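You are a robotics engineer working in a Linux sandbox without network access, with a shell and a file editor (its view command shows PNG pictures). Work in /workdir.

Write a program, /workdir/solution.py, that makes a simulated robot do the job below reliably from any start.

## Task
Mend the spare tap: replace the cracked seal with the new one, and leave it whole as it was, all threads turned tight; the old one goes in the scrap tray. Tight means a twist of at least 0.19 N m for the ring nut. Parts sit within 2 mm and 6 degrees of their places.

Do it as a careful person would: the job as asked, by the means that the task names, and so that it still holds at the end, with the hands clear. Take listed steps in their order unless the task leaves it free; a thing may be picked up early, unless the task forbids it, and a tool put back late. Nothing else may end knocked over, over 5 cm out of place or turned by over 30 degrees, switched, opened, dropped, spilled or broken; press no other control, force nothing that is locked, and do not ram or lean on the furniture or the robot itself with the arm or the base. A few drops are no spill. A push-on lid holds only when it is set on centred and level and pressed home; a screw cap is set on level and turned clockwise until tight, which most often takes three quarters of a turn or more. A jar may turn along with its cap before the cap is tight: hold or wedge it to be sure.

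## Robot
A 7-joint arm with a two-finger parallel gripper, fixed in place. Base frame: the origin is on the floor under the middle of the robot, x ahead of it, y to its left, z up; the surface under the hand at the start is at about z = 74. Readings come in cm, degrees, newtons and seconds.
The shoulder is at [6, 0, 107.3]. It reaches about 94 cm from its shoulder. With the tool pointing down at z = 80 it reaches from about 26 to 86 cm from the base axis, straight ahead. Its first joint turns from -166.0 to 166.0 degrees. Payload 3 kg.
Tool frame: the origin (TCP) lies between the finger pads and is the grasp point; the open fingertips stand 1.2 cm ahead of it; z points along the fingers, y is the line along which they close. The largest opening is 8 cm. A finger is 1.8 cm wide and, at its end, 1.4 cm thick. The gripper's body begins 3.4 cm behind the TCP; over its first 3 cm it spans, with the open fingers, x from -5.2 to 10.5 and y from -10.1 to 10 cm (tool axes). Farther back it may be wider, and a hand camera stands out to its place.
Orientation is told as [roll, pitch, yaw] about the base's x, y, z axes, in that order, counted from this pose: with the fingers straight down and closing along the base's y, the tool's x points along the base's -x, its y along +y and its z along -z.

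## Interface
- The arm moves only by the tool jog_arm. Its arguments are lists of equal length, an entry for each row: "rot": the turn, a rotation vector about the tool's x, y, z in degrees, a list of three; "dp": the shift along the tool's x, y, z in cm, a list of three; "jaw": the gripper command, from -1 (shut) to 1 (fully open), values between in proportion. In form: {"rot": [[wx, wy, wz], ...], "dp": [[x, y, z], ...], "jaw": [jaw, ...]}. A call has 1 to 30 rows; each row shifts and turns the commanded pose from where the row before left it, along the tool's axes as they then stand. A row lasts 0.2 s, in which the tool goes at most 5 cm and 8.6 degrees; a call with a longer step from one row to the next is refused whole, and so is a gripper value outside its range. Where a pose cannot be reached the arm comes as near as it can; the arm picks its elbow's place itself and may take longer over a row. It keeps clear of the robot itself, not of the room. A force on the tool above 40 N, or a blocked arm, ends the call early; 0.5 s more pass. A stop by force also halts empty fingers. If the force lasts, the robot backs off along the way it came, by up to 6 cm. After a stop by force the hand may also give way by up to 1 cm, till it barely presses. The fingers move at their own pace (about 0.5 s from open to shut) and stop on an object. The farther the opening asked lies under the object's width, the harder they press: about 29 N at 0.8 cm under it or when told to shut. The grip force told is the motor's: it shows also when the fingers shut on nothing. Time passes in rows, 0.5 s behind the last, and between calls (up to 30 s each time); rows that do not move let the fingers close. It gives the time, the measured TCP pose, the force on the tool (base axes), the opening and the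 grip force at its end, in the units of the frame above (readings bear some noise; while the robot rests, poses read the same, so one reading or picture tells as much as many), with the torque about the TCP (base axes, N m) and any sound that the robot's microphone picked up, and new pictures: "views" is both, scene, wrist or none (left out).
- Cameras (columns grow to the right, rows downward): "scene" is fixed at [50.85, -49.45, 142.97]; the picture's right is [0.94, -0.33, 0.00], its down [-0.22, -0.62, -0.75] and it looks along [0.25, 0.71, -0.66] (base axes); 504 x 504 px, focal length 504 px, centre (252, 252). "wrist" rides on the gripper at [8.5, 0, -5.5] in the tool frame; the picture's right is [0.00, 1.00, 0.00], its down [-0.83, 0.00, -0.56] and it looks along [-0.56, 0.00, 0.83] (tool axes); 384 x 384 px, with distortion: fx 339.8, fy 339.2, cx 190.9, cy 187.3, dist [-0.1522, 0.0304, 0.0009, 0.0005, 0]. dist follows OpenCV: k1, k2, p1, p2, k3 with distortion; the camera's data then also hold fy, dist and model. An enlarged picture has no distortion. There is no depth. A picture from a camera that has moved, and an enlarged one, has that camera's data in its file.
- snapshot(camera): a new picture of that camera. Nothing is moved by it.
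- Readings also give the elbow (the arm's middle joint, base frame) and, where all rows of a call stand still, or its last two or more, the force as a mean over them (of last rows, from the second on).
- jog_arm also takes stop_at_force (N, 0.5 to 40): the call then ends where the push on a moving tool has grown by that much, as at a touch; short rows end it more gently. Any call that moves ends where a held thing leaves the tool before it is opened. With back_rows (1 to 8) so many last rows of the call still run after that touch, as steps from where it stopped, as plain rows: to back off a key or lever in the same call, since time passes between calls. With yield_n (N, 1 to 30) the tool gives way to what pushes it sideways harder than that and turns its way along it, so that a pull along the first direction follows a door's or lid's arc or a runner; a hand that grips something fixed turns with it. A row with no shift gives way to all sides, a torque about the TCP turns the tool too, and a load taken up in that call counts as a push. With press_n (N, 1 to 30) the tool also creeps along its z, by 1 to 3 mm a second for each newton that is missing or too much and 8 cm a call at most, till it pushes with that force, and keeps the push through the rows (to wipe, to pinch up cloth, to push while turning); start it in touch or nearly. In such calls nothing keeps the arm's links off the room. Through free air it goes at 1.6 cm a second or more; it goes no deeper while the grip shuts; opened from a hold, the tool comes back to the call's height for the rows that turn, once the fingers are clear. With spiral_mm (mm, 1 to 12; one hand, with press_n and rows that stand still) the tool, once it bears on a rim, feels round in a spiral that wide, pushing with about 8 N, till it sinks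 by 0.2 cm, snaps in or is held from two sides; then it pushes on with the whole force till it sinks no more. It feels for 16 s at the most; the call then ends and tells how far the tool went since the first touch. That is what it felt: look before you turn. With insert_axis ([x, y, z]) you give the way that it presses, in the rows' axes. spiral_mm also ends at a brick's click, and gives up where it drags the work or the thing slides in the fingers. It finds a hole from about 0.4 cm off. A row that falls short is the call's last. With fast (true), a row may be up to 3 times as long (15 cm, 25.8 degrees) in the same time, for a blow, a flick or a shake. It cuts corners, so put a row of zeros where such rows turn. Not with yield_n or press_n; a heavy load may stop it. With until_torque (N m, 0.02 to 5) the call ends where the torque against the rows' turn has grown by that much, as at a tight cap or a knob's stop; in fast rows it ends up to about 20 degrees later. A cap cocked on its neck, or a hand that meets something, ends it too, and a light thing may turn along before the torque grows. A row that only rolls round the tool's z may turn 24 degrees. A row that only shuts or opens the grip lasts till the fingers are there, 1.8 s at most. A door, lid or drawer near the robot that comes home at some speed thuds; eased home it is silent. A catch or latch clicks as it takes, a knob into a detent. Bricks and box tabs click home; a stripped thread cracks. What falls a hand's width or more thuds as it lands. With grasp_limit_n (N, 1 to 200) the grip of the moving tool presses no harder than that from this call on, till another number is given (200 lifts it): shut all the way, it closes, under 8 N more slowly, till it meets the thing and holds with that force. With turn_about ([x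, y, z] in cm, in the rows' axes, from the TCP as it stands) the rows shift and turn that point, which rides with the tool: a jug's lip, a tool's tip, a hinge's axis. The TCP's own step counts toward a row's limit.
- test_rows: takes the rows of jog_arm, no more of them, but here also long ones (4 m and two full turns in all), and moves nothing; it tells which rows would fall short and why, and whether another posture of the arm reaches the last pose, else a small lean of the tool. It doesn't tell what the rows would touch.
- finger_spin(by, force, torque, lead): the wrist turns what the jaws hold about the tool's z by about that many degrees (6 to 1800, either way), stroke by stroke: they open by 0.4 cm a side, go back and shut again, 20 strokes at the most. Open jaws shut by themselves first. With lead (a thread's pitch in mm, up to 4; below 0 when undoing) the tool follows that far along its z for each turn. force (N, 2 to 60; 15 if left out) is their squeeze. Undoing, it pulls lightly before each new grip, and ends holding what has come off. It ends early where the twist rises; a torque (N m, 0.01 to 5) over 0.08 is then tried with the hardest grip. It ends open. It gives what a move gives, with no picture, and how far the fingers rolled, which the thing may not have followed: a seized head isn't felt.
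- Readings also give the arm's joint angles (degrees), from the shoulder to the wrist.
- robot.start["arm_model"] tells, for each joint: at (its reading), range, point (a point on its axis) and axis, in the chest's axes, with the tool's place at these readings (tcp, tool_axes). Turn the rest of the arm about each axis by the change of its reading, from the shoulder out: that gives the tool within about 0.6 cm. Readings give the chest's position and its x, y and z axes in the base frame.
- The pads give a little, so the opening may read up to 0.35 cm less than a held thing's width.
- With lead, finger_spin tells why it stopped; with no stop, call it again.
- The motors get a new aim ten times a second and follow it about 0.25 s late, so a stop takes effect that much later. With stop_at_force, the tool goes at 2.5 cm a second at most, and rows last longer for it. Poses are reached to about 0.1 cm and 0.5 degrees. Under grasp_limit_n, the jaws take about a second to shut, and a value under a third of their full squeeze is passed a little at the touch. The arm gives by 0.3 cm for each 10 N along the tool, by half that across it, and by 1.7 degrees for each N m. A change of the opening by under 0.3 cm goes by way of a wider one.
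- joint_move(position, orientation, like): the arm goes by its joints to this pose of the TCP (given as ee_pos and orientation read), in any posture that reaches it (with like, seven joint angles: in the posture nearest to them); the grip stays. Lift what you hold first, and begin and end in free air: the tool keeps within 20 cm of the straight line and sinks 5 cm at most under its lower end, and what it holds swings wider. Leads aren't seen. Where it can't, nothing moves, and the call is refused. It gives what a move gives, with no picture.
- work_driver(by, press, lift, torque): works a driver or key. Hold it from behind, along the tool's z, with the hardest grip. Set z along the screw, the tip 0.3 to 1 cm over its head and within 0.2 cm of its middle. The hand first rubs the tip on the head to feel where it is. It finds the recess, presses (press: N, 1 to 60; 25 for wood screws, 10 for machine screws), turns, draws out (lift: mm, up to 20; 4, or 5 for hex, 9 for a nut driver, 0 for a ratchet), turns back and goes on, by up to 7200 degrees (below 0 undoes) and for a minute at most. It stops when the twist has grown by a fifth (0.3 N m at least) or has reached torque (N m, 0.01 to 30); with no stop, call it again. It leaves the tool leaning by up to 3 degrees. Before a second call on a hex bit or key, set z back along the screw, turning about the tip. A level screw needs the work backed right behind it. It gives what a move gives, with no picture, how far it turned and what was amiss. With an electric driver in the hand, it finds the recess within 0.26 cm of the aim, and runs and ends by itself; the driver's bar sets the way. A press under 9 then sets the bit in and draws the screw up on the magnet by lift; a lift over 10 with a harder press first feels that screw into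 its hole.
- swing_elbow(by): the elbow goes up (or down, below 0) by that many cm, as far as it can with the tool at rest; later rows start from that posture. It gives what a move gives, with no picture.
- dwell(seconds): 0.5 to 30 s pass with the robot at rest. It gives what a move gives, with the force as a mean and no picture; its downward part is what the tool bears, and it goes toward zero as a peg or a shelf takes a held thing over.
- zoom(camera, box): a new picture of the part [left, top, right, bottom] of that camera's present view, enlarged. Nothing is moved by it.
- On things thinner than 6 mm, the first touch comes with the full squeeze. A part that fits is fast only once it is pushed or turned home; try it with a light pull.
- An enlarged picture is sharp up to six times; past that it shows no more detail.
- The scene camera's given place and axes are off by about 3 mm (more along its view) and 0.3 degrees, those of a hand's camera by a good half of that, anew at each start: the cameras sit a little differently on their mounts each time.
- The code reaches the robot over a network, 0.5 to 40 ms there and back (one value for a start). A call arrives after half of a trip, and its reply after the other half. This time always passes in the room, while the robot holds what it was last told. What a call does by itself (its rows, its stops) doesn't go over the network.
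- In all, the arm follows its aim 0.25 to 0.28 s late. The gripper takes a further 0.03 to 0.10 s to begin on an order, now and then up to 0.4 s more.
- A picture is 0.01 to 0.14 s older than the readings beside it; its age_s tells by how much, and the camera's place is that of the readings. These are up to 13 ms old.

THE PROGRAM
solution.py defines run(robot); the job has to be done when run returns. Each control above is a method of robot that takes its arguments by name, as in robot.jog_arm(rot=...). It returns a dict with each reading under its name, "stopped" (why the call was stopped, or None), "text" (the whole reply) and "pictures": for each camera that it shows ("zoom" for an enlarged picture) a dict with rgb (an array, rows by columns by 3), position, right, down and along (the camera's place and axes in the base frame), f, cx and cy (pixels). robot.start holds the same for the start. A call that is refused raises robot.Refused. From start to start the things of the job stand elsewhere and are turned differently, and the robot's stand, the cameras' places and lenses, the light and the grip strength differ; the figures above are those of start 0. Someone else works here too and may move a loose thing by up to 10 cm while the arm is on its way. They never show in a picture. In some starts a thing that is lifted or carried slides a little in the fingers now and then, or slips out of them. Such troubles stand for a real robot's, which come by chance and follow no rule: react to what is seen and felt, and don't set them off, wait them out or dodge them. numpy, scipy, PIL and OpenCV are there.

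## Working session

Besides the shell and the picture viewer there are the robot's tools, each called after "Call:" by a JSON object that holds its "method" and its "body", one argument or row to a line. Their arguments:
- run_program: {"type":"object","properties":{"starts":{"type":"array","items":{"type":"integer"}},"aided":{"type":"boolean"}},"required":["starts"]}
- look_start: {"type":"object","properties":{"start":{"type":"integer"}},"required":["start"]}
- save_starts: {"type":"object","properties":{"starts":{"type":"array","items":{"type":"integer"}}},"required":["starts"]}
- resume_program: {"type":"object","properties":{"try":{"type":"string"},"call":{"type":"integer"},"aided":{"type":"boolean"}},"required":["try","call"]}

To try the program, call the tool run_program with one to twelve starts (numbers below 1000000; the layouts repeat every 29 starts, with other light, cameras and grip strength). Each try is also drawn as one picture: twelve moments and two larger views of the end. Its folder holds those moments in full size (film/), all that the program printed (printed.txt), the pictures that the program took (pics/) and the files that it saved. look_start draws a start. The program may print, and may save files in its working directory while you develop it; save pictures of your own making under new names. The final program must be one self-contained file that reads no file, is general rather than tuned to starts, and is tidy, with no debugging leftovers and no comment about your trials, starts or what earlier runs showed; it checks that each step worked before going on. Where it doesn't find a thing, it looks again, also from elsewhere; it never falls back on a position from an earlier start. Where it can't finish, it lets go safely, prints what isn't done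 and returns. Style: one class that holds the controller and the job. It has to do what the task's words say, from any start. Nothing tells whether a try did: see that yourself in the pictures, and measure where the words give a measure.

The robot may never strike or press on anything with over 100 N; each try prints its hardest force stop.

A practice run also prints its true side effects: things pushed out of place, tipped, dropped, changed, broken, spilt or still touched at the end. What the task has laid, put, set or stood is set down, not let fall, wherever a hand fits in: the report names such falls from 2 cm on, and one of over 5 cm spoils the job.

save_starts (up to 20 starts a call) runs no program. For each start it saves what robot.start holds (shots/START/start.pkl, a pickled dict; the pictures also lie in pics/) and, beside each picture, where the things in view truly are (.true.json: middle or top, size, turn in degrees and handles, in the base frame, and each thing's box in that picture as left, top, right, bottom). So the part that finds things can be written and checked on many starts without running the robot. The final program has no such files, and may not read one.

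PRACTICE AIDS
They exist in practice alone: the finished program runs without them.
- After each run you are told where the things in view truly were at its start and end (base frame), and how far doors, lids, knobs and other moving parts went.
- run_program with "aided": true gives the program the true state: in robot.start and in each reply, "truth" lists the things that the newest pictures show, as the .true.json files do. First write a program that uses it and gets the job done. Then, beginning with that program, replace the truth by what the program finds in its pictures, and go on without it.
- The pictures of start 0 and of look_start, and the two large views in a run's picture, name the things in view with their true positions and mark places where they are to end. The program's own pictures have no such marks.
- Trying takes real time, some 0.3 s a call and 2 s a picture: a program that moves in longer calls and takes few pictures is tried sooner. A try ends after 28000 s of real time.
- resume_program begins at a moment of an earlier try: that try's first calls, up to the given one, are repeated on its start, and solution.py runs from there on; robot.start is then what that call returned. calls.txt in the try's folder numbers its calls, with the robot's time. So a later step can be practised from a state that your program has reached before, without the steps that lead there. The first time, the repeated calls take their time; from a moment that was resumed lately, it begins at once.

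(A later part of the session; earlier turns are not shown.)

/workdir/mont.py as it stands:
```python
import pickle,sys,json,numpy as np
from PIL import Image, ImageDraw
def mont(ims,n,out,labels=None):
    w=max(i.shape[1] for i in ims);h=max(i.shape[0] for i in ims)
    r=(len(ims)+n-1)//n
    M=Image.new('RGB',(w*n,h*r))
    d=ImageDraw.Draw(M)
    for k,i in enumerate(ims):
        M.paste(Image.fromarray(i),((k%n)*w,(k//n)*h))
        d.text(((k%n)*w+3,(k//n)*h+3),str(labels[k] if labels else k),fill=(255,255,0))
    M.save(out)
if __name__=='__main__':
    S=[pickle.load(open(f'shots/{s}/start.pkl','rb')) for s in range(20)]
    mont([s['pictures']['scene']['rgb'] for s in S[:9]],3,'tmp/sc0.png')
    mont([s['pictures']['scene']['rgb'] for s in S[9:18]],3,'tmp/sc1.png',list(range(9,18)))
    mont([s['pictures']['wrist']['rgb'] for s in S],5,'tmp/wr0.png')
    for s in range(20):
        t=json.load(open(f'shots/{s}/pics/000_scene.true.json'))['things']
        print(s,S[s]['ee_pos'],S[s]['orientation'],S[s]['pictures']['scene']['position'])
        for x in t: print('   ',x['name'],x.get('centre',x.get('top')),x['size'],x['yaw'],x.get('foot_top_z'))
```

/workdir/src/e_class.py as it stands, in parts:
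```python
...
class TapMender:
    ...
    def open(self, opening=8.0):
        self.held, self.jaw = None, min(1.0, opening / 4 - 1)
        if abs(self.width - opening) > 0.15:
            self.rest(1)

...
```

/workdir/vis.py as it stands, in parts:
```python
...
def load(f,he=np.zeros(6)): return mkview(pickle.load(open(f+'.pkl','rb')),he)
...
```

```bash
cd /workdir; cat > lg.sh <<'E'
#!/bin/bash
# lg.sh run from to
awk -v a=$2 -v b=$3 '$1>=a && $1<=b' runs/$1/log.txt | grep -v -e turn_nut -e settle | cut -c1-${4:-190}
E
chmod +x lg.sh; ./lg.sh 023_start11 0 140; echo; ./lg.sh 023_start13 235 470
```

```text
   0.0  swing_over FAILED 
  44.6  calibrate mount [ 0.06  0.05 -0.46 -0.01  0.11 -0.11] table 74.02 n 8 rms 0.41 offset [-0.06  0.08 -0.02] body [16.69 66.24 74.02] az 165.7 TRUE [16.8, 66.2, 82.2] yaw -104.0 tilt 0 
  44.6  fit o001 v15 100 [16.71 66.22 74.02] az 166.2 lean 0.0 share 0.78
  44.6  plan_room [([16.2, 66.1, 79.4], -60), ([40.7, 60.9, 76.9], -45), ([27.9, 51.2, 75.7], -45)] [10.5s]
  63.5     fit o002 v16 100 [16.61 66.26 74.02] az 166.5 lean 0.0 share 0.79
  63.5    inspect_tap [16.69 66.24 74.02] az 166.5 TRUE [16.8, 66.2, 82.2] yaw -104.0 tilt 0 [74.0, 90.4] 
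  63.5   seen_on_tap lever False [16.69 66.24 88.82] az 166.5 dz -0.00 TRUE [14.0, 66.8, 90.0] yaw -104.0 tilt 4 [88.3, 91.7] 
  65.7   confirm lever False [16.69 66.24 88.82] az 166.5 TRUE [14.0, 66.8, 90.0] yaw -104.0 tilt 4 [88.3, 91.7] 
  85.8    !! hunt RuntimeError('the lever is not to be seen')
  85.8   !! take_off RuntimeError('the lever is not to be seen')
  88.8  clear_hand  
  91.6   fit o003 v36 100 [16.71 66.22 74.02] az 166.8 lean 0.0 share 0.79
  91.6  inspect_tap [16.69 66.24 74.02] az 166.8 TRUE [16.8, 66.2, 82.2] yaw -104.0 tilt 0 [74.0, 90.4] 
  97.7     fit o004 v38 100 [16.58 66.26 74.02] az 166.4 lean 0.0 share 0.80
  97.7    inspect_tap [16.69 66.24 74.02] az 166.4 TRUE [16.8, 66.2, 82.2] yaw -104.0 tilt 0 [74.0, 90.4] 
  97.7   seen_on_tap lever False [16.69 66.24 88.82] az 166.4 dz -0.00 TRUE [14.0, 66.8, 90.0] yaw -104.0 tilt 4 [88.3, 91.7] 
 100.1   confirm lever False [16.69 66.24 88.82] az 166.4 TRUE [14.0, 66.8, 90.0] yaw -104.0 tilt 4 [88.3, 91.7] 
 121.3    !! hunt RuntimeError('the lever is not to be seen')
 121.3   !! take_off RuntimeError('the lever is not to be seen')
 124.2  clear_hand  
 127.1   fit o005 v58 100 [16.71 66.24 74.02] az 166.8 lean 0.0 share 0.78
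 127.1  inspect_tap [16.69 66.24 74.02] az 166.8 TRUE [16.8, 66.2, 82.2] yaw -104.0 tilt 0 [74.0, 90.4] 
 133.1     fit o006 v60 100 [16.89 66.19 74.02] az 166.5 lean 0.0 share 0.76
 133.1    inspect_tap [16.69 66.24 74.02] az 166.5 TRUE [16.8, 66.2, 82.2] yaw -104.0 tilt 0 [74.0, 90.4] 
 133.1   seen_on_tap lever False [16.69 66.24 88.82] az 166.5 dz -0.00 TRUE [14.0, 66.8, 90.0] yaw -104.0 tilt 4 [88.3, 91.7] 
 135.6   confirm lever False [16.69 66.24 88.82] az 166.5 TRUE [14.0, 66.8, 90.0] yaw -104.0 tilt 4 [88.3, 91.7] 

 236.7     fit o016 v28 100 [71.59 12.68 74.02] az 173.9 lean 0.0 share 0.78
 236.7     fit o017 v29 40 [71.56 12.51 74.02] az 173.9 lean 0.0 share 0.88
 236.7    inspect_tap [71.56 12.51 74.02] az 173.9 TRUE [71.4, 12.5, 82.2] yaw -97.0 tilt 0 [74.0, 90.4] 
 236.7    fit o018 v29 160 [71.5  12.51 79.63] az 173.9 lean 0.0 share 0.44
 236.7   seen_on_tap spout False [71.56 12.51 79.52] az 173.9 dz 0.00 TRUE [71.4, 12.5, 85.1] yaw -97.0 tilt 2 [84.5, 85.7] 
 243.9    fit o019 v30 160 [71.5  12.54 79.52] az 173.9 lean 0.0 share 0.42
 243.9   confirm spout False [71.56 12.51 79.52] az 173.9 TRUE [71.4, 12.5, 85.1] yaw -97.0 tilt 2 [84.5, 85.7] 
 250.8    fit o020 v32 160 [74.03 13.89 75.22] az 173.9 lean 0.0 share 0.37
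 250.8    fit o021 v33 160 [74.91 14.81 75.22] az 173.9 lean 0.0 share 0.49
 250.8    fit o022 v31 48 [74.91 14.81 75.22] az -175.2 lean 0.0 share 0.31
 250.8   hunt spout [74.91 14.81 75.22] az -175.2 TRUE [71.4, 12.5, 85.1] yaw -97.0 tilt 2 [84.5, 85.7] [2.7s]
 259.1    fit o023 v34 160 [73.4  13.35 75.22] az -175.2 lean 0.0 share 0.16
 259.1   confirm spout False [74.91 14.81 75.22] az -175.2 TRUE [71.4, 12.5, 85.1] yaw -97.0 tilt 2 [84.5, 85.7] 
 266.6    fit o024 v36 160 [73.92 13.5  75.22] az -175.2 lean 0.0 share 0.40
 266.6    fit o025 v37 160 [73.92 13.45 75.22] az -175.2 lean 0.0 share 0.43
 266.6    fit o026 v38 160 [88.29 15.69 74.02] az -175.2 lean 0.0 share 0.22
 266.6    fit o027 v39 160 [72.29 13.66 75.22] az -175.2 lean 0.0 share 0.39
 266.6    fit o028 v40 160 [65.82 28.25 74.02] az -175.2 lean 0.0 share 0.26
 266.6    fit o029 v41 160 [67.18 -2.19 74.42] az -175.2 lean 0.0 share 0.24
 274.1    fit o030 v43 160 [71.3  14.84 75.22] az -175.2 lean 0.0 share 0.53
 274.1    fit o031 v42 48 [71.3  14.84 75.22] az 175.5 lean 0.0 share 0.52
 274.1   hunt spout [71.3  14.84 75.22] az 175.5 TRUE [71.4, 12.5, 85.1] yaw -97.0 tilt 2 [84.5, 85.7] [7.8s]
 281.9    fit o032 v44 160 [70.63 13.33 75.22] az 175.5 lean 0.0 share 0.18
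 281.9   confirm spout False [71.3  14.84 75.22] az 175.5 TRUE [71.4, 12.5, 85.1] yaw -97.0 tilt 2 [84.5, 85.7] 
 289.4    fit o033 v46 160 [74.   13.4  75.22] az 175.5 lean 0.0 share 0.41
 289.4    fit o034 v47 160 [74.71 14.12 75.22] az 175.5 lean 0.0 share 0.47
 289.4    fit o035 v45 48 [74.71 14.12 75.22] az -177.1 lean 0.0 share 0.27
 289.4   hunt spout [74.71 14.12 75.22] az -177.1 TRUE [71.4, 12.5, 85.1] yaw -97.0 tilt 2 [84.5, 85.7] [3.0s]
 298.2    fit o036 v48 160 [73.18 13.44 75.22] az -177.1 lean 0.0 share 0.20
 298.2   confirm spout False [74.71 14.12 75.22] az -177.1 TRUE [71.4, 12.5, 85.1] yaw -97.0 tilt 2 [84.5, 85.7] 
 305.5    fit o037 v50 160 [73.14 13.58 75.22] az -177.1 lean 0.0 share 0.49
 305.5    fit o038 v51 160 [65.83 28.16 74.02] az -177.1 lean 0.0 share 0.28
 305.5    fit o039 v52 160 [87.38 14.96 74.02] az -177.1 lean 0.0 share 0.21
 305.5    fit o040 v53 160 [67.4  -2.67 74.42] az -177.1 lean 0.0 share 0.26
 305.5    fit o041 v54 160 [88.84 14.36 74.02] az -177.1 lean 0.0 share 0.22
 305.5    fit o042 v55 160 [72.27 13.38 75.22] az -177.1 lean 0.0 share 0.37
 312.8    fit o043 v57 160 [52.79 -1.3  74.02] az -177.1 lean 0.0 share 0.33
 312.8    fit o044 v58 160 [71.35 14.97 75.22] az -177.1 lean 0.0 share 0.59
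 312.8    fit o045 v56 48 [71.35 14.97 75.22] az 175.8 lean 0.0 share 0.54
 312.8   hunt spout [71.35 14.97 75.22] az 175.8 TRUE [71.4, 12.5, 85.1] yaw -97.0 tilt 2 [84.5, 85.7] [8.2s]
 312.8   !! take_off RuntimeError('the spout was not found again')
 317.9  clear_hand  
 320.7   fit o046 v59 100 [71.57 12.7  74.02] az 174.0 lean 0.0 share 0.70
 320.7   fit o047 v60 40 [71.55 12.53 74.02] az 174.0 lean 0.0 share 0.90
 320.7  inspect_tap [71.55 12.53 74.02] az 174.0 TRUE [71.4, 12.5, 82.2] yaw -97.0 tilt 0 [74.0, 90.4] 
 328.1    fit o048 v61 160 [71.16 13.46 75.22] az 175.8 lean 0.0 share 0.20
 328.1   confirm spout False [71.35 14.97 75.22] az 175.8 TRUE [71.4, 12.5, 85.1] yaw -97.0 tilt 2 [84.5, 85.7] 
 335.5    fit o049 v63 160 [74.7  14.06 75.22] az 175.8 lean 0.0 share 0.46
 335.5    fit o050 v62 48 [74.7  14.06 75.22] az -176.4 lean 0.0 share 0.38
 335.5   hunt spout [74.7  14.06 75.22] az -176.4 TRUE [71.4, 12.5, 85.1] yaw -97.0 tilt 2 [84.5, 85.7] [2.4s]
 343.5   STOP [69.63 13.9  87.87] [-1.8, -0.9, 0.7] [-0.02, 0.02, -0.03] 5.37 stopped in row 7: the force on the tool passed its limit at 40 N (the 
 343.5   !! take_off RuntimeError('the arm was stopped on its way (stopped in row 7: the force on the tool passed its limit at 40 N (the read
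 347.0  clear_hand  
 352.6   fit o051 v64 100 [71.57 12.69 74.02] az 173.9 lean 0.0 share 0.70
 352.6   fit o052 v65 40 [71.56 12.53 74.02] az 173.9 lean 0.0 share 0.93
 352.6  inspect_tap [71.56 12.53 74.02] az 173.9 TRUE [71.4, 12.5, 82.2] yaw -97.0 tilt 0 [74.0, 90.4] 
 360.4    fit o053 v66 160 [73.18 13.5  75.22] az -176.4 lean 0.0 share 0.17
 360.4   confirm spout False [74.7  14.06 75.22] az -176.4 TRUE [71.4, 12.5, 85.1] yaw -97.0 tilt 2 [84.5, 85.7] 
 367.7    fit o054 v68 160 [73.11 13.61 75.22] az -176.4 lean 0.0 share 0.50
 367.7    fit o055 v69 160 [73.77 14.29 75.22] az -176.4 lean 0.0 share 0.45
 367.7    fit o056 v67 48 [73.77 14.29 75.22] az -178.2 lean 0.0 share 0.40
 367.7   hunt spout [73.77 14.29 75.22] az -178.2 TRUE [71.4, 12.5, 85.1] yaw -97.0 tilt 2 [84.5, 85.7] [2.8s]
 376.0   STOP [68.89 14.15 87.68] [0.4, -0.1, -0.4] [0.03, 0.0, 0.03] 5.4 stopped in row 5: the force on the tool passed its limit at 40 N (the 
 376.0   !! take_off RuntimeError('the arm was stopped on its way (stopped in row 5: the force on the tool passed its limit at 40 N (the read
 379.0  clear_hand  
 384.5   fit o057 v70 100 [71.57 12.68 74.02] az 173.9 lean 0.0 share 0.75
 384.5   fit o058 v71 40 [71.55 12.5  74.02] az 173.9 lean 0.0 share 0.95
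 384.5  inspect_tap [71.55 12.5  74.02] az 173.9 TRUE [71.4, 12.5, 82.2] yaw -97.0 tilt 0 [74.0, 90.4] 
 392.0    fit o059 v72 160 [72.33 12.88 75.22] az -178.2 lean 0.0 share 0.22
 392.0   confirm spout False [73.77 14.29 75.22] az -178.2 TRUE [71.4, 12.5, 85.1] yaw -97.0 tilt 2 [84.5, 85.7] 
 399.2    fit o060 v74 160 [73.49 13.55 75.22] az -178.2 lean 0.0 share 0.50
 399.2    fit o061 v75 160 [73.99 14.23 75.22] az -178.2 lean 0.0 share 0.42
 399.2    fit o062 v76 160 [65.76 28.23 74.02] az -178.2 lean 0.0 share 0.31
 399.2    fit o063 v77 160 [87.28 14.95 74.02] az -178.2 lean 0.0 share 0.23
 399.2    fit o064 v78 160 [72.32 13.55 75.22] az -178.2 lean 0.0 share 0.34
 399.2    fit o065 v79 160 [74.09 14.18 75.22] az -178.2 lean 0.0 share 0.46
 399.2    fit o066 v73 48 [74.09 14.18 75.22] az -177.9 lean 0.0 share 0.48
 399.2   hunt spout [74.09 14.18 75.22] az -177.9 TRUE [71.4, 12.5, 85.1] yaw -97.0 tilt 2 [84.5, 85.7] [3.0s]
 407.9    fit o067 v80 160 [72.59 12.98 75.22] az -177.9 lean 0.0 share 0.19
 407.9   confirm spout False [74.09 14.18 75.22] az -177.9 TRUE [71.4, 12.5, 85.1] yaw -97.0 tilt 2 [84.5, 85.7] 
 415.4    fit o068 v82 160 [73.95 14.25 75.22] az -177.9 lean 0.0 share 0.41
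 415.4    fit o069 v83 160 [87.36 14.89 74.02] az -177.9 lean 0.0 share 0.18
 415.4    fit o070 v84 160 [65.75 28.23 74.02] az -177.9 lean 0.0 share 0.31
 415.4    fit o071 v85 160 [73.93 14.28 75.22] az -177.9 lean 0.0 share 0.45
 415.4    fit o072 v81 48 [73.93 14.28 75.22] az -176.9 lean 0.0 share 0.35
 415.4   hunt spout [73.93 14.28 75.22] az -176.9 TRUE [71.4, 12.5, 85.1] yaw -97.0 tilt 2 [84.5, 85.7] [3.2s]
 424.5    fit o073 v86 160 [72.7  13.02 75.22] az -176.9 lean 0.0 share 0.21
 424.5   confirm spout False [73.93 14.28 75.22] az -176.9 TRUE [71.4, 12.5, 85.1] yaw -97.0 tilt 2 [84.5, 85.7] 
 432.0    fit o074 v88 160 [73.44 13.6  75.22] az -176.9 lean 0.0 share 0.40
 432.0    fit o075 v89 160 [65.83 28.22 74.02] az -176.9 lean 0.0 share 0.31
 432.0    fit o076 v90 160 [88.78 14.52 74.02] az -176.9 lean 0.0 share 0.24
 432.0    fit o077 v91 160 [66.8  -2.8  74.42] az -176.9 lean 0.0 share 0.26
 432.0    fit o078 v92 160 [67.15 10.61 75.22] az -176.9 lean 0.0 share 0.28
 432.0    fit o079 v93 160 [73.94 14.28 75.22] az -176.9 lean 0.0 share 0.42
 438.5    fit o080 v95 160 [52.91 -1.25 74.02] az -176.9 lean 0.0 share 0.35
 438.5    fit o081 v96 160 [71.55 15.17 75.22] az -176.9 lean 0.0 share 0.46
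 438.5    fit o082 v94 48 [71.55 15.17 75.22] az -179.0 lean 0.0 share 0.52
 438.5   hunt spout [71.55 15.17 75.22] az -179.0 TRUE [71.4, 12.5, 85.1] yaw -97.0 tilt 2 [84.5, 85.7] [6.7s]
 446.2    fit o083 v97 160 [70.74 15.93 75.22] az -179.0 lean 0.0 share 0.20
 446.2   confirm spout False [71.55 15.17 75.22] az -179.0 TRUE [71.4, 12.5, 85.1] yaw -97.0 tilt 2 [84.5, 85.7] 
 453.4    fit o084 v99 160 [73.86 13.47 75.22] az -179.0 lean 0.0 share 0.42
 453.4    fit o085 v100 160 [73.9  13.37 75.22] az -179.0 lean 0.0 share 0.46
 453.4    fit o086 v101 160 [87.02 16.27 74.02] az -179.0 lean 0.0 share 0.17
 453.4    fit o087 v102 160 [65.67 28.25 74.02] az -179.0 lean 0.0 share 0.27
 453.4    fit o088 v103 160 [85.92 11.28 74.02] az -179.0 lean 0.0 share 0.17
 453.4    fit o089 v104 160 [70.03 12.34 75.22] az -179.0 lean 0.0 share 0.27
 459.7    fit o090 v106 160 [52.3  -1.07 74.02] az -179.0 lean 0.0 share 0.35
 459.7    fit o091 v107 160 [71.87 14.81 75.22] az -179.0 lean 0.0 share 0.56
 459.7    fit o092 v105 48 [71.87 14.81 75.22] az 175.9 lean 0.0 share 0.54
 459.7   hunt spout [71.87 14.81 75.22] az 175.9 TRUE [71.4, 12.5, 85.1] yaw -97.0 tilt 2 [84.5, 85.7] [6.0s]
 459.7   !! take_off RuntimeError('the spout was not found again')
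 463.8  clear_hand  
```

```bash
cd /workdir && ./lg.sh 023_start9 60 130; ./lg.sh 023_start9 130 2000 | grep -e seen_on -e '!!' -e inspect_tap -e grasp| head -60; cat > sv.py <<'E'
import sys,pickle,cv2,numpy as np
from mont import mont
from PIL import Image
# sv.py ncols size run:v12 run:o13 ...
n,S=int(sys.argv[1]),int(sys.argv[2]);ims=[];lab=[]
for a in sys.argv[3:]:
    r,ks=a.split(':')
    for k in ks.split(','):
        im=pickle.load(open(f'runs/{r}/v{int(k[1:]):03d}.pkl','rb'))['rgb'] if k[0]=='v' else np.array(Image.open(f'runs/{r}/o{int(k[1:]):03d}.jpg'))
        ims.append(cv2.resize(im,(S,S),interpolation=cv2.INTER_AREA));lab.append(r+':'+k)
mont(ims,n,'tmp/a.png',lab)
E
python3 sv.py 3 500 023_start11:v17 023_start13:o18,v29
```

```text
  67.9   grasp lever err [ 0.03  0.01 -0.02] F [-0.5, 0.1, -0.1] [0.05 0.   1.58] pitch 0.3 w 3.92 q [20, 28, 0, 105, 0, 47, 1] clear 16.5 
  69.7   parking_place ('[56.87 37.54 73.99] az -162.0', 'clear 4.3') 
  76.2    fit o004 v18 124 [57.02 37.37 79.91] az -162.2 lean 0.1 share 0.29
  76.2    !! measure_hold RuntimeError('the lever is not seen as it should sit in the fingers')
  76.2   !! take_off RuntimeError('the lever is not seen as it should sit in the fingers')
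  76.2   parking_place ('[56.87 37.54 73.99] az -162.0', 'clear 4.3') [1.8s]
  79.3    fit o005 v19 124 [56.89 37.56 79.97] az -162.6 lean 0.0 share 0.27
  79.3    !! measure_hold RuntimeError('the lever is not seen as it should sit in the fingers')
  84.3   STOP [56.79 37.75 75.64] [0.3, 0.2, 1.1] [0.0, 0.02, 0.0] 3.92 stopped in row 21: the force on the tool changed by as much as was ask
  89.1  clear_hand  [2.0s]
  93.3   fit o006 v20 100 [66.84 21.51 73.99] az -161.9 lean 0.0 share 0.75
  93.3   fit o007 v21 40 [66.83 21.52 73.99] az -161.9 lean 0.0 share 0.93
  93.3  inspect_tap [66.83 21.52 73.99] az -161.9 TRUE [66.9, 21.6, 82.2] yaw -72.0 tilt 0 [74.0, 90.4] 
  99.4   confirm lever False [56.88 37.6  79.97] az -162.0 TRUE [54.3, 37.0, 75.4] yaw -72.0 tilt 0 [74.0, 76.8] 
 103.7    fit o008 v25 124 [56.87 37.8  73.99] az -162.6 lean 0.0 share 0.78
 103.7   hunt lever [56.87 37.8  73.99] az -162.6 TRUE [54.3, 37.0, 75.4] yaw -72.0 tilt 0 [74.0, 76.8] 
 108.5    fit o009 v26 124 [56.94 37.81 73.99] az -162.0 lean 0.0 share 0.88
 108.5   confirm lever True [56.94 37.81 73.99] az -162.0 TRUE [54.3, 37.0, 75.4] yaw -72.0 tilt 0 [74.0, 76.8] 
 114.8   grasp lever err [ 0.03 -0.07 -0.02] F [-0.7, -0.4, -0.4] [0.   0.   1.58] pitch 0.0 w 3.94 q [35, 43, 1, 106, -1, 31, 20] clear 5.5 
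 114.8   parking_place ('[56.83 37.52 73.99] az -162.0', 'clear 4.3') [1.7s]
 118.1    fit o010 v27 124 [56.94 37.56 79.92] az -162.4 lean 0.1 share 0.65
 118.1   measure_hold lever {} [ 0.   -0.01  1.58] pitch 0.1 w 3.94 -> [56.94 37.56 79.92] TRUE [54.3, 36.8, 81.3] yaw -73.0 tilt 0 [79.9, 82.7] 
 123.1   STOP [56.81 37.56 75.58] [-0.1, -0.8, -0.3] [0.01, 0.05, -0.06] 3.94 stopped in row 8: the force on the tool changed by as much as was aske
 126.0   release lever [56.81 37.55 74.  ] 
 126.0    fit o011 v28 124 [56.77 37.54 73.99] az -162.1 lean 0.0 share 0.85
 126.0   confirm lever True [56.77 37.54 73.99] az -162.1 TRUE [54.2, 36.8, 75.4] yaw -72.0 tilt 0 [74.0, 76.8] 
 126.0  take_off lever ===== 
 131.3    inspect_tap [66.85 21.53 73.99] az -161.9 TRUE [66.9, 21.6, 82.2] yaw -72.0 tilt 0 [74.0, 90.4] 
 131.3   seen_on_tap cover True [66.85 21.53 87.22] az -161.9 dz 0.03 TRUE [66.9, 21.6, 87.9] yaw -72.0 tilt 0 [87.2, 88.6] 
 139.2   grasp cover err [-0.05 -0.04  0.01] F [-0.1, -0.8, -0.1] [-0.06 -0.    1.41] pitch 0.4 w 4.64 q [18, 30, 1, 105, -1, 46, -44] clear 10.7 
 162.9    inspect_tap [66.85 21.55 73.99] az -161.8 TRUE [66.9, 21.6, 82.2] yaw -72.0 tilt 0 [74.0, 90.4] 
 162.9   seen_on_tap nut True [66.85 21.56 85.54] az -161.8 dz 0.05 TRUE [66.9, 21.6, 86.4] yaw -72.0 tilt 0 [85.5, 87.2] 
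 168.5   grasp nut err [ 0.01  0.03 -0.04] F [-0.6, -0.1, 0.1] [ 0.03 -0.    1.81] pitch 0.0 w 4.64 q [19, 31, 1, 105, 0, 44, -44] clear 10.7 
 281.3    inspect_tap [66.83 21.51 73.99] az -161.8 TRUE [66.9, 21.6, 82.2] yaw -72.0 tilt 0 [74.0, 90.4] 
 281.3   seen_on_tap spout False [66.83 21.51 79.49] az -161.8 dz 0.00 TRUE [66.8, 21.6, 85.1] yaw -72.0 tilt 2 [84.5, 85.7] 
 370.1   !! take_off RuntimeError('the spout was not found again')
 376.1  inspect_tap [66.85 21.54 73.99] az -161.9 TRUE [66.9, 21.6, 82.2] yaw -72.0 tilt 0 [74.0, 90.4] 
 446.3   !! take_off RuntimeError('the spout was not found again')
 452.5  inspect_tap [66.83 21.5  73.99] az -161.9 TRUE [66.9, 21.6, 82.2] yaw -72.0 tilt 0 [74.0, 90.4] 
 529.0   !! take_off RuntimeError('the spout was not found again')
 536.4  inspect_tap [66.85 21.53 73.99] az -161.9 TRUE [66.9, 21.6, 82.2] yaw -72.0 tilt 0 [74.0, 90.4] 
 537.8    inspect_tap [66.82 21.52 73.99] az -161.9 TRUE [66.9, 21.6, 82.2] yaw -72.0 tilt 0 [74.0, 90.4] 
 537.8   seen_on_tap spout True [66.81 21.52 79.37] az -161.9 dz -0.11 TRUE [66.8, 21.6, 85.1] yaw -72.0 tilt 2 [84.5, 85.7] 
 551.8   grasp spout err [ 0.03  0.04 -0.04] F [-0.8, -0.1, -0.2] [3.75 0.   4.96] pitch 15.7 w 1.86 q [12, 27, 6, 128, -14, 10, -167] clear 16.6 
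 578.5    inspect_tap [66.85 21.52 73.99] az -161.8 TRUE [66.9, 21.6, 82.2] yaw -72.0 tilt 0 [74.0, 90.4] 
 578.5   seen_on_tap old seal True [66.86 21.53 78.46] az -161.8 dz -0.03 TRUE [66.9, 21.6, 79.0] yaw -72.0 tilt 0 [78.5, 79.5] 
 593.5   grasp old seal err [-0.05 -0.02 -0.03] F [0.9, -0.7, 0.1] [-0.62 -0.    0.73] pitch 70.1 w 5.00 q [37, 50, -2, 97, -77, 73, -34] clear 6.2 
 620.8   inspect_tap [66.83 21.51 73.99] az -161.9 TRUE [66.9, 21.6, 82.2] yaw -72.0 tilt 0 [74.0, 90.4] 
 637.5   grasp new seal err [ 0.04 -0.06  0.05] F [-0.4, -0.2, 0.9] [-1.06 -0.    1.39] pitch 45.0 w 5.01 q [3, 26, -2, 143, 117, 39, 15] clear 2.6 
 686.0    inspect_tap [66.86 21.52 73.99] az -161.8 TRUE [66.9, 21.6, 82.2] yaw -72.0 tilt 0 [74.0, 90.4] 
 686.0   seen_on_tap new seal True [66.85 21.53 78.39] az -161.8 dz -0.10 TRUE [66.9, 21.7, 79.0] yaw 153.0 tilt 0 [78.5, 79.5] 
 703.4   grasp spout err [0.01 0.03 0.02] F [0.0, 0.2, 0.1] [3.74 0.   5.06] pitch 16.2 w 1.87 q [24, 26, -15, 139, -51, 3, -95] clear 4.9 
 734.7    inspect_tap [66.84 21.54 73.99] az -161.9 TRUE [66.9, 21.6, 82.2] yaw -72.0 tilt 0 [74.0, 90.4] 
 734.7   seen_on_tap spout False [66.87 21.53 79.52] az -162.1 dz 0.03 TRUE [66.8, 21.6, 85.1] yaw -72.0 tilt 1 [84.5, 85.6] 
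 734.7   !! put_on RuntimeError('the spout is not seen on the tap')
 737.8  inspect_tap [66.82 21.5  73.99] az -161.9 TRUE [66.9, 21.6, 82.2] yaw -72.0 tilt 0 [74.0, 90.4] 
 739.1    inspect_tap [66.84 21.53 73.99] az -162.0 TRUE [66.9, 21.6, 82.2] yaw -72.0 tilt 0 [74.0, 90.4] 
 739.1   seen_on_tap spout True [66.83 21.54 79.4 ] az -162.0 dz -0.09 TRUE [66.8, 21.6, 85.1] yaw -72.0 tilt 1 [84.5, 85.6] 
 753.2   grasp nut err [ 0.01  0.   -0.  ] F [0.0, 0.0, -2.0] [0.02 0.   1.85] pitch -0.1 w 4.65 q [-12, 27, 0, 139, 0, 14, -45] clear 5.1 
 869.7    inspect_tap [67.02 22.06 73.99] az -163.2 TRUE [66.9, 21.6, 82.2] yaw -72.0 tilt 0 [74.0, 90.4] [5.9s]
 869.7   seen_on_tap nut False [67.07 22.09 85.53] az 90.1 dz 0.04 TRUE [66.9, 21.6, 86.4] yaw -75.0 tilt 0 [85.5, 87.2] [6.0s]
 869.7   !! put_on RuntimeError('the nut is not seen on the tap')
 917.6   !! inspect_tap RuntimeError('the tap is not to be seen')
 956.9   !! inspect_tap RuntimeError('the tap is not to be seen')
1005.0   !! inspect_tap RuntimeError('the tap is not to be seen')
```

View /workdir/tmp/a.png

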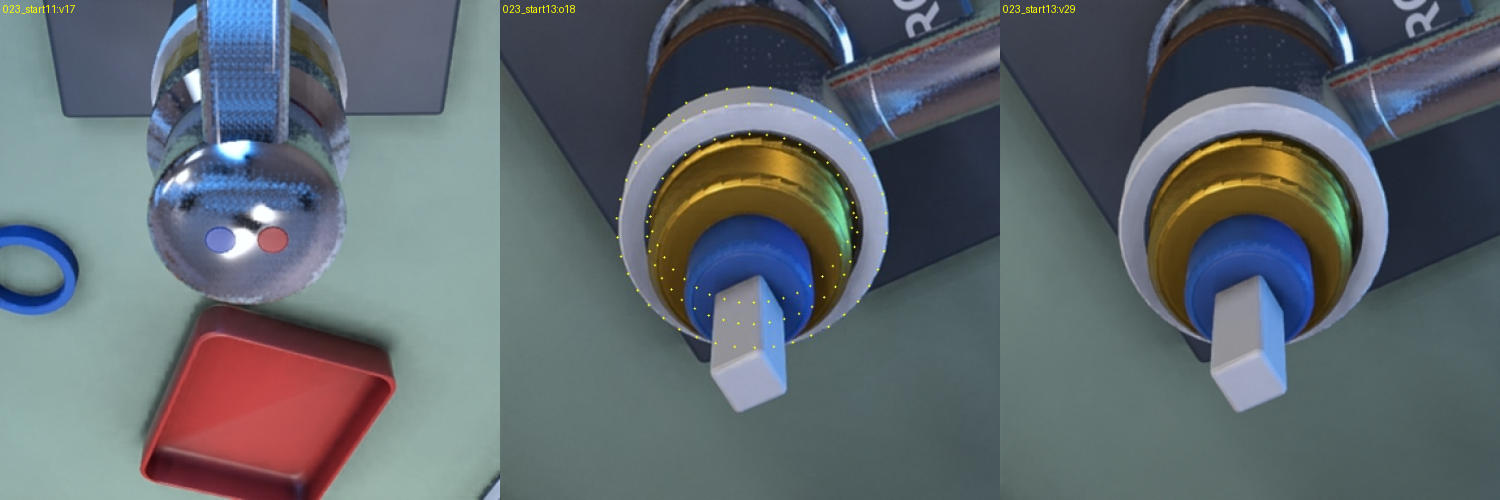

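```bash
cd /workdir && ./lg.sh 023_start9 840 925; echo; grep -n -e '!!' -e SOUND runs/023_start{0,3,5,10,12}/log.txt | cut -c1-170
```

```text
 841.2    STOP [66.86 21.56 87.27] [-2.3, -0.4, -0.4] [0.04, -0.01, 0.07] 4.62 stopped in row 4: the torque grew by the amount asked; the commanded p
 854.4   release nut [66.89 21.55 85.53] 
 857.9     fit o148 v163 100 [66.83 21.71 73.99] az -163.2 lean 0.0 share 0.48
 857.9     fit o149 v163 100 [66.83 21.71 73.99] az -163.2 lean 0.0 share 0.48
 867.0     fit o150 v164 100 [66.77 21.52 73.99] az -162.2 lean 0.0 share 0.65
 869.7     fit o151 v165 100 [67.02 22.06 73.99] az -162.6 lean 0.1 share 0.57
 869.7     fit o152 v166 40 [66.69 21.61 73.99] az -163.2 lean 0.1 share 0.30
 869.7    inspect_tap [67.02 22.06 73.99] az -163.2 TRUE [66.9, 21.6, 82.2] yaw -72.0 tilt 0 [74.0, 90.4] [5.9s]
 869.7    fit o153 v166 120 [67.02 22.05 85.38] az -163.2 lean 0.1 share 0.21
 869.7   seen_on_tap nut False [67.07 22.09 85.53] az 90.1 dz 0.04 TRUE [66.9, 21.6, 86.4] yaw -75.0 tilt 0 [85.5, 87.2] [6.0s]
 869.7   !! put_on RuntimeError('the nut is not seen on the tap')
 871.4  clear_hand  
 875.2   fit o154 v167 100 [67.75 22.7  73.99] az -164.9 lean 0.1 share 0.12
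 875.2   fit o155 v167 100 [68.18 12.52 73.99] az -166.3 lean 0.1 share 0.49
 883.8   fit o156 v168 100 [67.71 22.7  73.99] az -164.1 lean 0.1 share 0.25
 883.8   fit o157 v168 100 [68.7  20.41 73.99] az -162.1 lean 0.1 share 0.38
 891.2   fit o158 v169 100 [66.24 22.69 73.99] az -166.7 lean 0.1 share 0.23
 891.2   fit o159 v169 100 [66.35 19.59 73.99] az -162.2 lean 0.1 share 0.38
 899.7   fit o160 v170 100 [67.7  22.78 73.99] az -164.0 lean 0.1 share 0.33
 899.7   fit o161 v170 100 [68.48 20.27 73.99] az -162.8 lean 0.1 share 0.36
 908.1   fit o162 v171 100 [67.17 21.96 73.99] az -168.5 lean 0.1 share 0.13
 908.1   fit o163 v171 100 [63.   28.86 73.99] az -163.5 lean 0.1 share 0.50
 917.6   fit o164 v172 100 [67.81 22.76 73.99] az -164.3 lean 0.1 share 0.29
 917.6   fit o165 v172 100 [65.03 22.61 73.99] az -163.4 lean 0.1 share 0.40
 917.6   !! inspect_tap RuntimeError('the tap is not to be seen')
 922.8  clear_hand  

runs/023_start0/log.txt:113: 383.4    !! press_home RuntimeError('the new seal stands proud of its seat')
runs/023_start0/log.txt:114: 383.4   !! fit_new_seal RuntimeError('the new seal stands proud of its seat')
runs/023_start3/log.txt:73: 253.4   !! take_off RuntimeError('the spout left the fingers')
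runs/023_start5/log.txt:11:  75.4    !! measure_hold RuntimeError('the lever is not seen as it should sit in the fingers')
runs/023_start5/log.txt:12:  75.4   !! take_off RuntimeError('the lever is not seen as it should sit in the fingers')
runs/023_start10/log.txt:105: 357.0    !! lower_onto_tap RuntimeError('the arm cannot reach its place')
runs/023_start10/log.txt:106: 357.0   !! fit_new_seal RuntimeError('the arm cannot reach its place')
runs/023_start12/log.txt:180: 576.2    !! grasp RuntimeError('the fingers shut to 0.0 cm instead of on the cover')
runs/023_start12/log.txt:181: 576.2   !! put_on RuntimeError('the fingers shut to 0.0 cm instead of on the cover')
```

```bash
cd /workdir && python3 sv.py 4 400 023_start9:o148,o150,o151,o153; sed -n 95,135p runs/023_start0/log.txt | cut -c1-200; echo; sed -n 66,92p runs/023_start3/log.txt | cut -c1-200; echo;  sed -n 95,125p runs/023_start10/log.txt | cut -c1-240
```

```text
 324.6   inspect_tap [76.71 27.62 73.99] az -128.7 TRUE [76.7, 27.7, 82.2] yaw -39.0 tilt 0 [74.0, 90.4] 
 334.5    fit o031 v42 160 [ 69.4  -14.25  73.99] az 0.0 lean 0.0 share 0.97
 334.5   confirm new seal True [ 69.4  -14.25  73.99] az 0.0 TRUE [69.3, -14.1, 74.5] yaw -44.0 tilt 0 [74.0, 75.0] 
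 339.1    settle [-0.06, -0.02, 0.06] [[0.03, -0.1, -0.03], [-0.03, 0.04, -0.02]]
 341.2   grasp new seal err [-0.03  0.04 -0.02] F [0.5, -0.5, -1.2] [-1.   -0.    1.35] pitch 45.4 w 5.00 q [-3, 44, -7, 108, -96, 29, -41] clear 7.0 
 351.2     fit o032 v43 160 [76.73 27.54 92.43] az 156.4 lean 0.7 share 0.90
 351.2    measure_hold new seal {} [-1.    0.    1.31] pitch 45.2 w 5.00 -> [76.73 27.54 92.43] TRUE [76.7, 27.6, 93.0] yaw -11.0 tilt 0 [92.4, 93.5] 
 352.9    settle [0.0, -0.06, 1.24] [[-0.04, 0.01, 0.1]]
 358.4    settle [0.05, 0.03, 0.25] [[0.05, 0.06, 0.07], [0.03, -0.06, 0.07], [0.01, -0.02, -0.06], [-0.04, -0.02, -0.01]]
 362.4    give_way False [76.58 27.71 86.41] F [0.06, -0.09, -0.24] 
 363.6   lower_onto_tap [76.8  27.61 83.56] F [0.7, 0.9, -0.7] q [17, 46, 9, 90, -80, 37, -70] 
 372.9   give_way False [76.21 27.87 85.01] F [-0.01, 0.17, -0.06] 
 377.7    STOP [76.21 27.91 80.46] [0.2, -0.6, 1.4] [-0.01, 0.0, 0.01] 4.98 stopped in row 4: the force on the tool changed by as much as was aske
 378.8    give_way False [76.21 27.91 80.46] F [-0.16, 0.02, 0.2] 
 380.0    STOP [76.2  27.92 80.46] [-0.9, -1.0, 0.2] [-0.01, -0.02, 0.01] 4.98 stopped in row 3: the force on the tool changed by as much as was aske
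 381.1    give_way False [76.21 27.92 80.46] F [0.15, -0.14, 0.77] 
 382.3    STOP [76.2  27.93 80.44] [-0.8, 0.6, -0.1] [-0.03, 0.0, -0.04] 4.98 stopped in row 3: the force on the tool changed by as much as was aske
 383.4    give_way False [76.21 27.92 80.45] F [0.11, 0.04, -0.06] 
 383.4    !! press_home RuntimeError('the new seal stands proud of its seat')
 383.4   !! fit_new_seal RuntimeError('the new seal stands proud of its seat')
 388.9   parking_place ('[ 78.71 -16.38  73.99] az 136.2', 'clear 4.6') [2.0s]
 398.1    fit o033 v44 160 [ 78.67 -16.39  79.43] az 135.7 lean 1.5 share 0.93
 398.1   measure_hold new seal {} [-1.65 -0.02  1.31] pitch 68.3 w 4.98 -> [ 78.67 -16.39  79.43] TRUE [78.6, -16.3, 80.0] yaw -33.0 tilt 1 [79.5, 80.5] 
 401.7   STOP [ 78.23 -15.99  77.19] [0.5, 1.0, -0.1] [0.03, 0.02, -0.02] 4.98 stopped in row 10: the force on the tool changed by as much as was ask
 401.7   parking_place ('[56.71 -6.38 73.99] az 116.3', 'clear 2.7') [1.9s]
 410.9    fit o034 v45 160 [56.64 -6.39 79.96] az 116.6 lean 0.2 share 0.90
 410.9   measure_hold new seal {} [-1.66 -0.02  1.29] pitch 68.0 w 4.98 -> [56.64 -6.39 79.96] TRUE [56.6, -6.3, 80.5] yaw -53.0 tilt 2 [79.9, 81.1] 
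 414.6   STOP [56.45 -5.87 77.2 ] [0.2, 0.1, -0.2] [0.0, 0.01, 0.03] 4.98 stopped in row 11: the force on the tool changed by as much as was ask
 414.6   parking_place ('[52.71 37.62 73.99] az 176.6', 'clear 2.1') [1.6s]
 424.9    fit o035 v46 160 [52.79 37.41 79.84] az 176.7 lean 0.6 share 0.97
 424.9   measure_hold new seal {} [-1.81 -0.01  1.35] pitch 68.6 w 4.94 -> [52.79 37.41 79.84] TRUE [52.7, 37.5, 80.4] yaw 8.0 tilt 2 [79.8, 81.0] 
 430.8   STOP [52.11 37.74 76.16] [0.2, 0.0, 0.7] [-0.01, -0.04, 0.0] 4.94 stopped in row 8: the force on the tool changed by as much as was aske
 433.6   release new seal [52.71 37.72 73.98] 
 433.6    fit o036 v47 160 [52.7  37.7  73.99] az 176.6 lean 0.0 share 0.99
 433.6   confirm new seal True [52.7  37.7  73.99] az 176.6 TRUE [52.6, 37.8, 74.5] yaw 8.0 tilt 0 [74.0, 75.0] 
 437.6  clear_hand  [8.6s]
 442.8   fit o037 v48 100 [76.75 27.56 73.99] az -128.8 lean 0.0 share 0.91
 442.8   fit o038 v49 40 [76.71 27.61 73.99] az -128.8 lean 0.0 share 0.90
 442.8  inspect_tap [76.71 27.61 73.99] az -128.8 TRUE [76.7, 27.7, 82.2] yaw -39.0 tilt 0 [74.0, 90.4] 
 444.2    fit o039 v50 100 [76.77 27.58 73.99] az -128.7 lean 0.0 share 0.92
 444.2    fit o040 v51 40 [76.71 27.64 73.99] az -128.7 lean 0.0 share 0.90

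 241.3    fit o019 v30 160 [64.29 17.5  79.53] az -114.2 lean 0.0 share 0.64
 241.3    fit o020 v30 48 [64.29 17.5  79.53] az -113.1 lean 0.0 share 0.55
 241.3   confirm spout True [64.29 17.5  79.53] az -113.1 TRUE [64.4, 17.5, 85.1] yaw -24.0 tilt 2 [84.5, 85.7] 
 248.0    settle [-0.13, 0.23, -0.12] [[-0.08, 0.07, 0.03], [0.02, 0.02, 0.04]]
 249.1   grasp spout err [0.01 0.02 0.04] F [-0.3, 0.1, 0.5] [ 3.74 -0.    5.05] pitch 15.9 w 1.86 q [19, 25, -6, 125, 38, 25, 93] clear -1.4 
 249.1   parking_place ('[ 52.31 -12.42  74.03] az -113.3', 'clear 9.1') [2.1s]
 253.4   STOP [62.24 12.87 96.41] [0.8, -1.0, -0.2] [-0.02, 0.01, 0.01] 0.0 stopped in row 7: the held thing left the tool; the commanded pose is 
 253.4   !! take_off RuntimeError('the spout left the fingers')
 255.3  clear_hand  
 261.7   fit o021 v31 100 [64.47 17.69 74.03] az -114.0 lean 0.0 share 0.72
 261.7   fit o022 v32 40 [64.3  17.55 74.03] az -114.0 lean 0.0 share 0.88
 261.7  inspect_tap [64.3  17.55 74.03] az -114.0 TRUE [64.4, 17.6, 82.2] yaw -24.0 tilt 0 [74.0, 90.4] 
 263.2     fit o023 v33 100 [64.37 17.5  74.03] az -114.2 lean 0.0 share 0.81
 263.2     fit o024 v34 40 [64.29 17.56 74.03] az -114.2 lean 0.0 share 0.90
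 263.2    inspect_tap [64.29 17.56 74.03] az -114.2 TRUE [64.4, 17.6, 82.2] yaw -24.0 tilt 0 [74.0, 90.4] 
 263.2    fit o025 v34 160 [64.26 17.56 79.74] az -114.2 lean 0.0 share 0.55
 263.2   seen_on_tap spout True [64.26 17.56 79.74] az -114.2 dz 0.20 TRUE [64.4, 17.6, 85.1] yaw -25.0 tilt 2 [84.5, 85.7] 
 276.4    settle [-0.09, -0.01, -0.05] [[-0.03, -0.05, -0.05]]
 277.4   grasp spout err [-0.06 -0.02 -0.04] F [-0.1, -0.8, -0.4] [3.81 0.   5.01] pitch 16.0 w 1.84 q [19, 25, -6, 126, 38, 24, 93] clear 2.1 
 282.8   parking_place ('[ 52.29 -12.44  74.03] az -113.9', 'clear 9.0') [2.3s]
 291.1    fit o026 v35 220 [ 52.58 -12.51  80.08] az -113.9 lean 0.5 share 0.92
 291.1   measure_hold spout {} [3.81 0.07 5.26] pitch 16.2 w 1.84 -> [ 52.58 -12.51  80.08] TRUE [52.6, -12.5, 85.6] yaw -25.0 tilt 1 [85.0, 86.1] 
 296.9   STOP [ 50.02 -16.98  78.13] [-1.3, 0.8, -1.6] [-0.03, -0.02, 0.03] 1.84 stopped in row 5: the force on the tool changed by as much as was aske
 299.8   release spout [ 52.16 -12.32  74.15] 
 299.8    fit o027 v36 160 [ 52.13 -12.27  74.03] az -113.9 lean 0.0 share 0.91
 299.8    fit o028 v36 48 [ 52.13 -12.27  74.03] az -114.2 lean 0.0 share 0.80
 299.8   confirm spout True [ 52.13 -12.27  74.03] az -114.2 TRUE [52.2, -12.3, 79.5] yaw -24.0 tilt 0 [79.0, 80.0] 

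 316.8  scrap_old_seal ===== [9.0s]
 322.2    fit o030 v39 100 [71.72 10.45 74.  ] az -151.2 lean 0.0 share 0.92
 322.2    fit o031 v40 40 [71.68 10.5  74.  ] az -151.2 lean 0.0 share 0.90
 322.2   inspect_tap [71.68 10.5  74.  ] az -151.2 TRUE [71.8, 10.5, 82.2] yaw -61.0 tilt 0 [74.0, 90.4] 
 334.8    fit o032 v41 160 [ 55.56 -10.56  74.  ] az 0.0 lean 0.0 share 1.00
 334.8   confirm new seal True [ 55.56 -10.56  74.  ] az 0.0 TRUE [55.6, -10.6, 74.5] yaw 96.0 tilt 0 [74.0, 75.0] 
 341.6    settle [-0.03, -0.05, -0.1] [[-0.03, 0.05, -0.09], [-0.02, 0.07, 0.03], [-0.03, -0.07, 0.01], [-0.02, 0.06, -0.1], [0.08, -0.08, 0.04]]
 343.8   grasp new seal err [ 0.03 -0.07  0.04] F [-0.1, 0.3, -0.4] [-1.07 -0.    1.36] pitch 45.0 w 4.94 q [-10, 30, -5, 134, 133, 34, 19] clear 4.3 
 352.4     fit o033 v42 160 [68.94  6.87 93.77] az 141.3 lean 0.8 share 0.88
 352.4    measure_hold new seal {} [-1.03  0.03  1.35] pitch 45.8 w 4.94 -> [68.94  6.87 93.77] TRUE [69.0, 6.9, 94.3] yaw 40.0 tilt 0 [93.8, 94.8] 
 357.0    !! lower_onto_tap RuntimeError('the arm cannot reach its place')
 357.0   !! fit_new_seal RuntimeError('the arm cannot reach its place')
 357.0   parking_place ('[59.68  4.5  74.  ] az -160.7', 'clear 4.0') [2.3s]
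 366.3    fit o034 v43 160 [59.53  4.57 80.01] az -160.8 lean 0.3 share 0.91
 366.3   measure_hold new seal {} [-1.02 -0.    1.32] pitch 45.4 w 4.94 -> [59.53  4.57 80.01] TRUE [59.6, 4.6, 80.5] yaw 98.0 tilt 1 [80.0, 81.0] 
 371.8   STOP [59.54  4.43 75.66] [0.8, -0.2, 1.0] [0.01, -0.02, -0.02] 4.94 stopped in row 7: the force on the tool changed by as much as was aske
 375.0   release new seal [59.75  4.51 74.  ] 
 375.0    fit o035 v44 160 [59.76  4.51 74.  ] az -160.7 lean 0.0 share 1.00
 375.0   confirm new seal True [59.76  4.51 74.  ] az -160.7 TRUE [59.9, 4.5, 74.5] yaw 98.0 tilt 0 [74.0, 75.0] 
 378.9  clear_hand  [3.3s]
 384.2   fit o036 v45 100 [71.71 10.43 74.  ] az -151.4 lean 0.0 share 0.88
 384.2   fit o037 v46 40 [71.68 10.47 74.  ] az -151.4 lean 0.0 share 0.90
 384.2  inspect_tap [71.68 10.47 74.  ] az -151.4 TRUE [71.8, 10.5, 82.2] yaw -61.0 tilt 0 [74.0, 90.4] 
 385.6    fit o038 v47 100 [71.69 10.44 74.  ] az -151.3 lean 0.0 share 0.89
 385.6    fit o039 v48 40 [71.65 10.47 74.  ] az -151.3 lean 0.0 share 0.85
 385.6   inspect_tap [71.65 10.47 74.  ] az -151.3 TRUE [71.8, 10.5, 82.2] yaw -61.0 tilt 0 [74.0, 90.4] 
 397.1    fit o040 v49 160 [59.77  4.52 74.  ] az -160.7 lean 0.0 share 1.00
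 397.1   confirm new seal True [59.77  4.52 74.  ] az -160.7 TRUE [59.9, 4.5, 74.5] yaw 98.0 tilt 0 [74.0, 75.0] 
 400.7    settle [-0.17, -0.1, -0.04] [[0.02, -0.01, 0.0]]
 402.8   grasp new seal err [ 0.01 -0.   -0.01] F [1.1, 0.3, 1.2] [-1.04 -0.    1.33] pitch 45.0 w 5.01 q [5, 32, -3, 128, 130, 31, 23] clear 5.1 
 414.4     fit o041 v50 160 [71.56 10.49 92.59] az 129.2 lean 0.3 share 0.89
```

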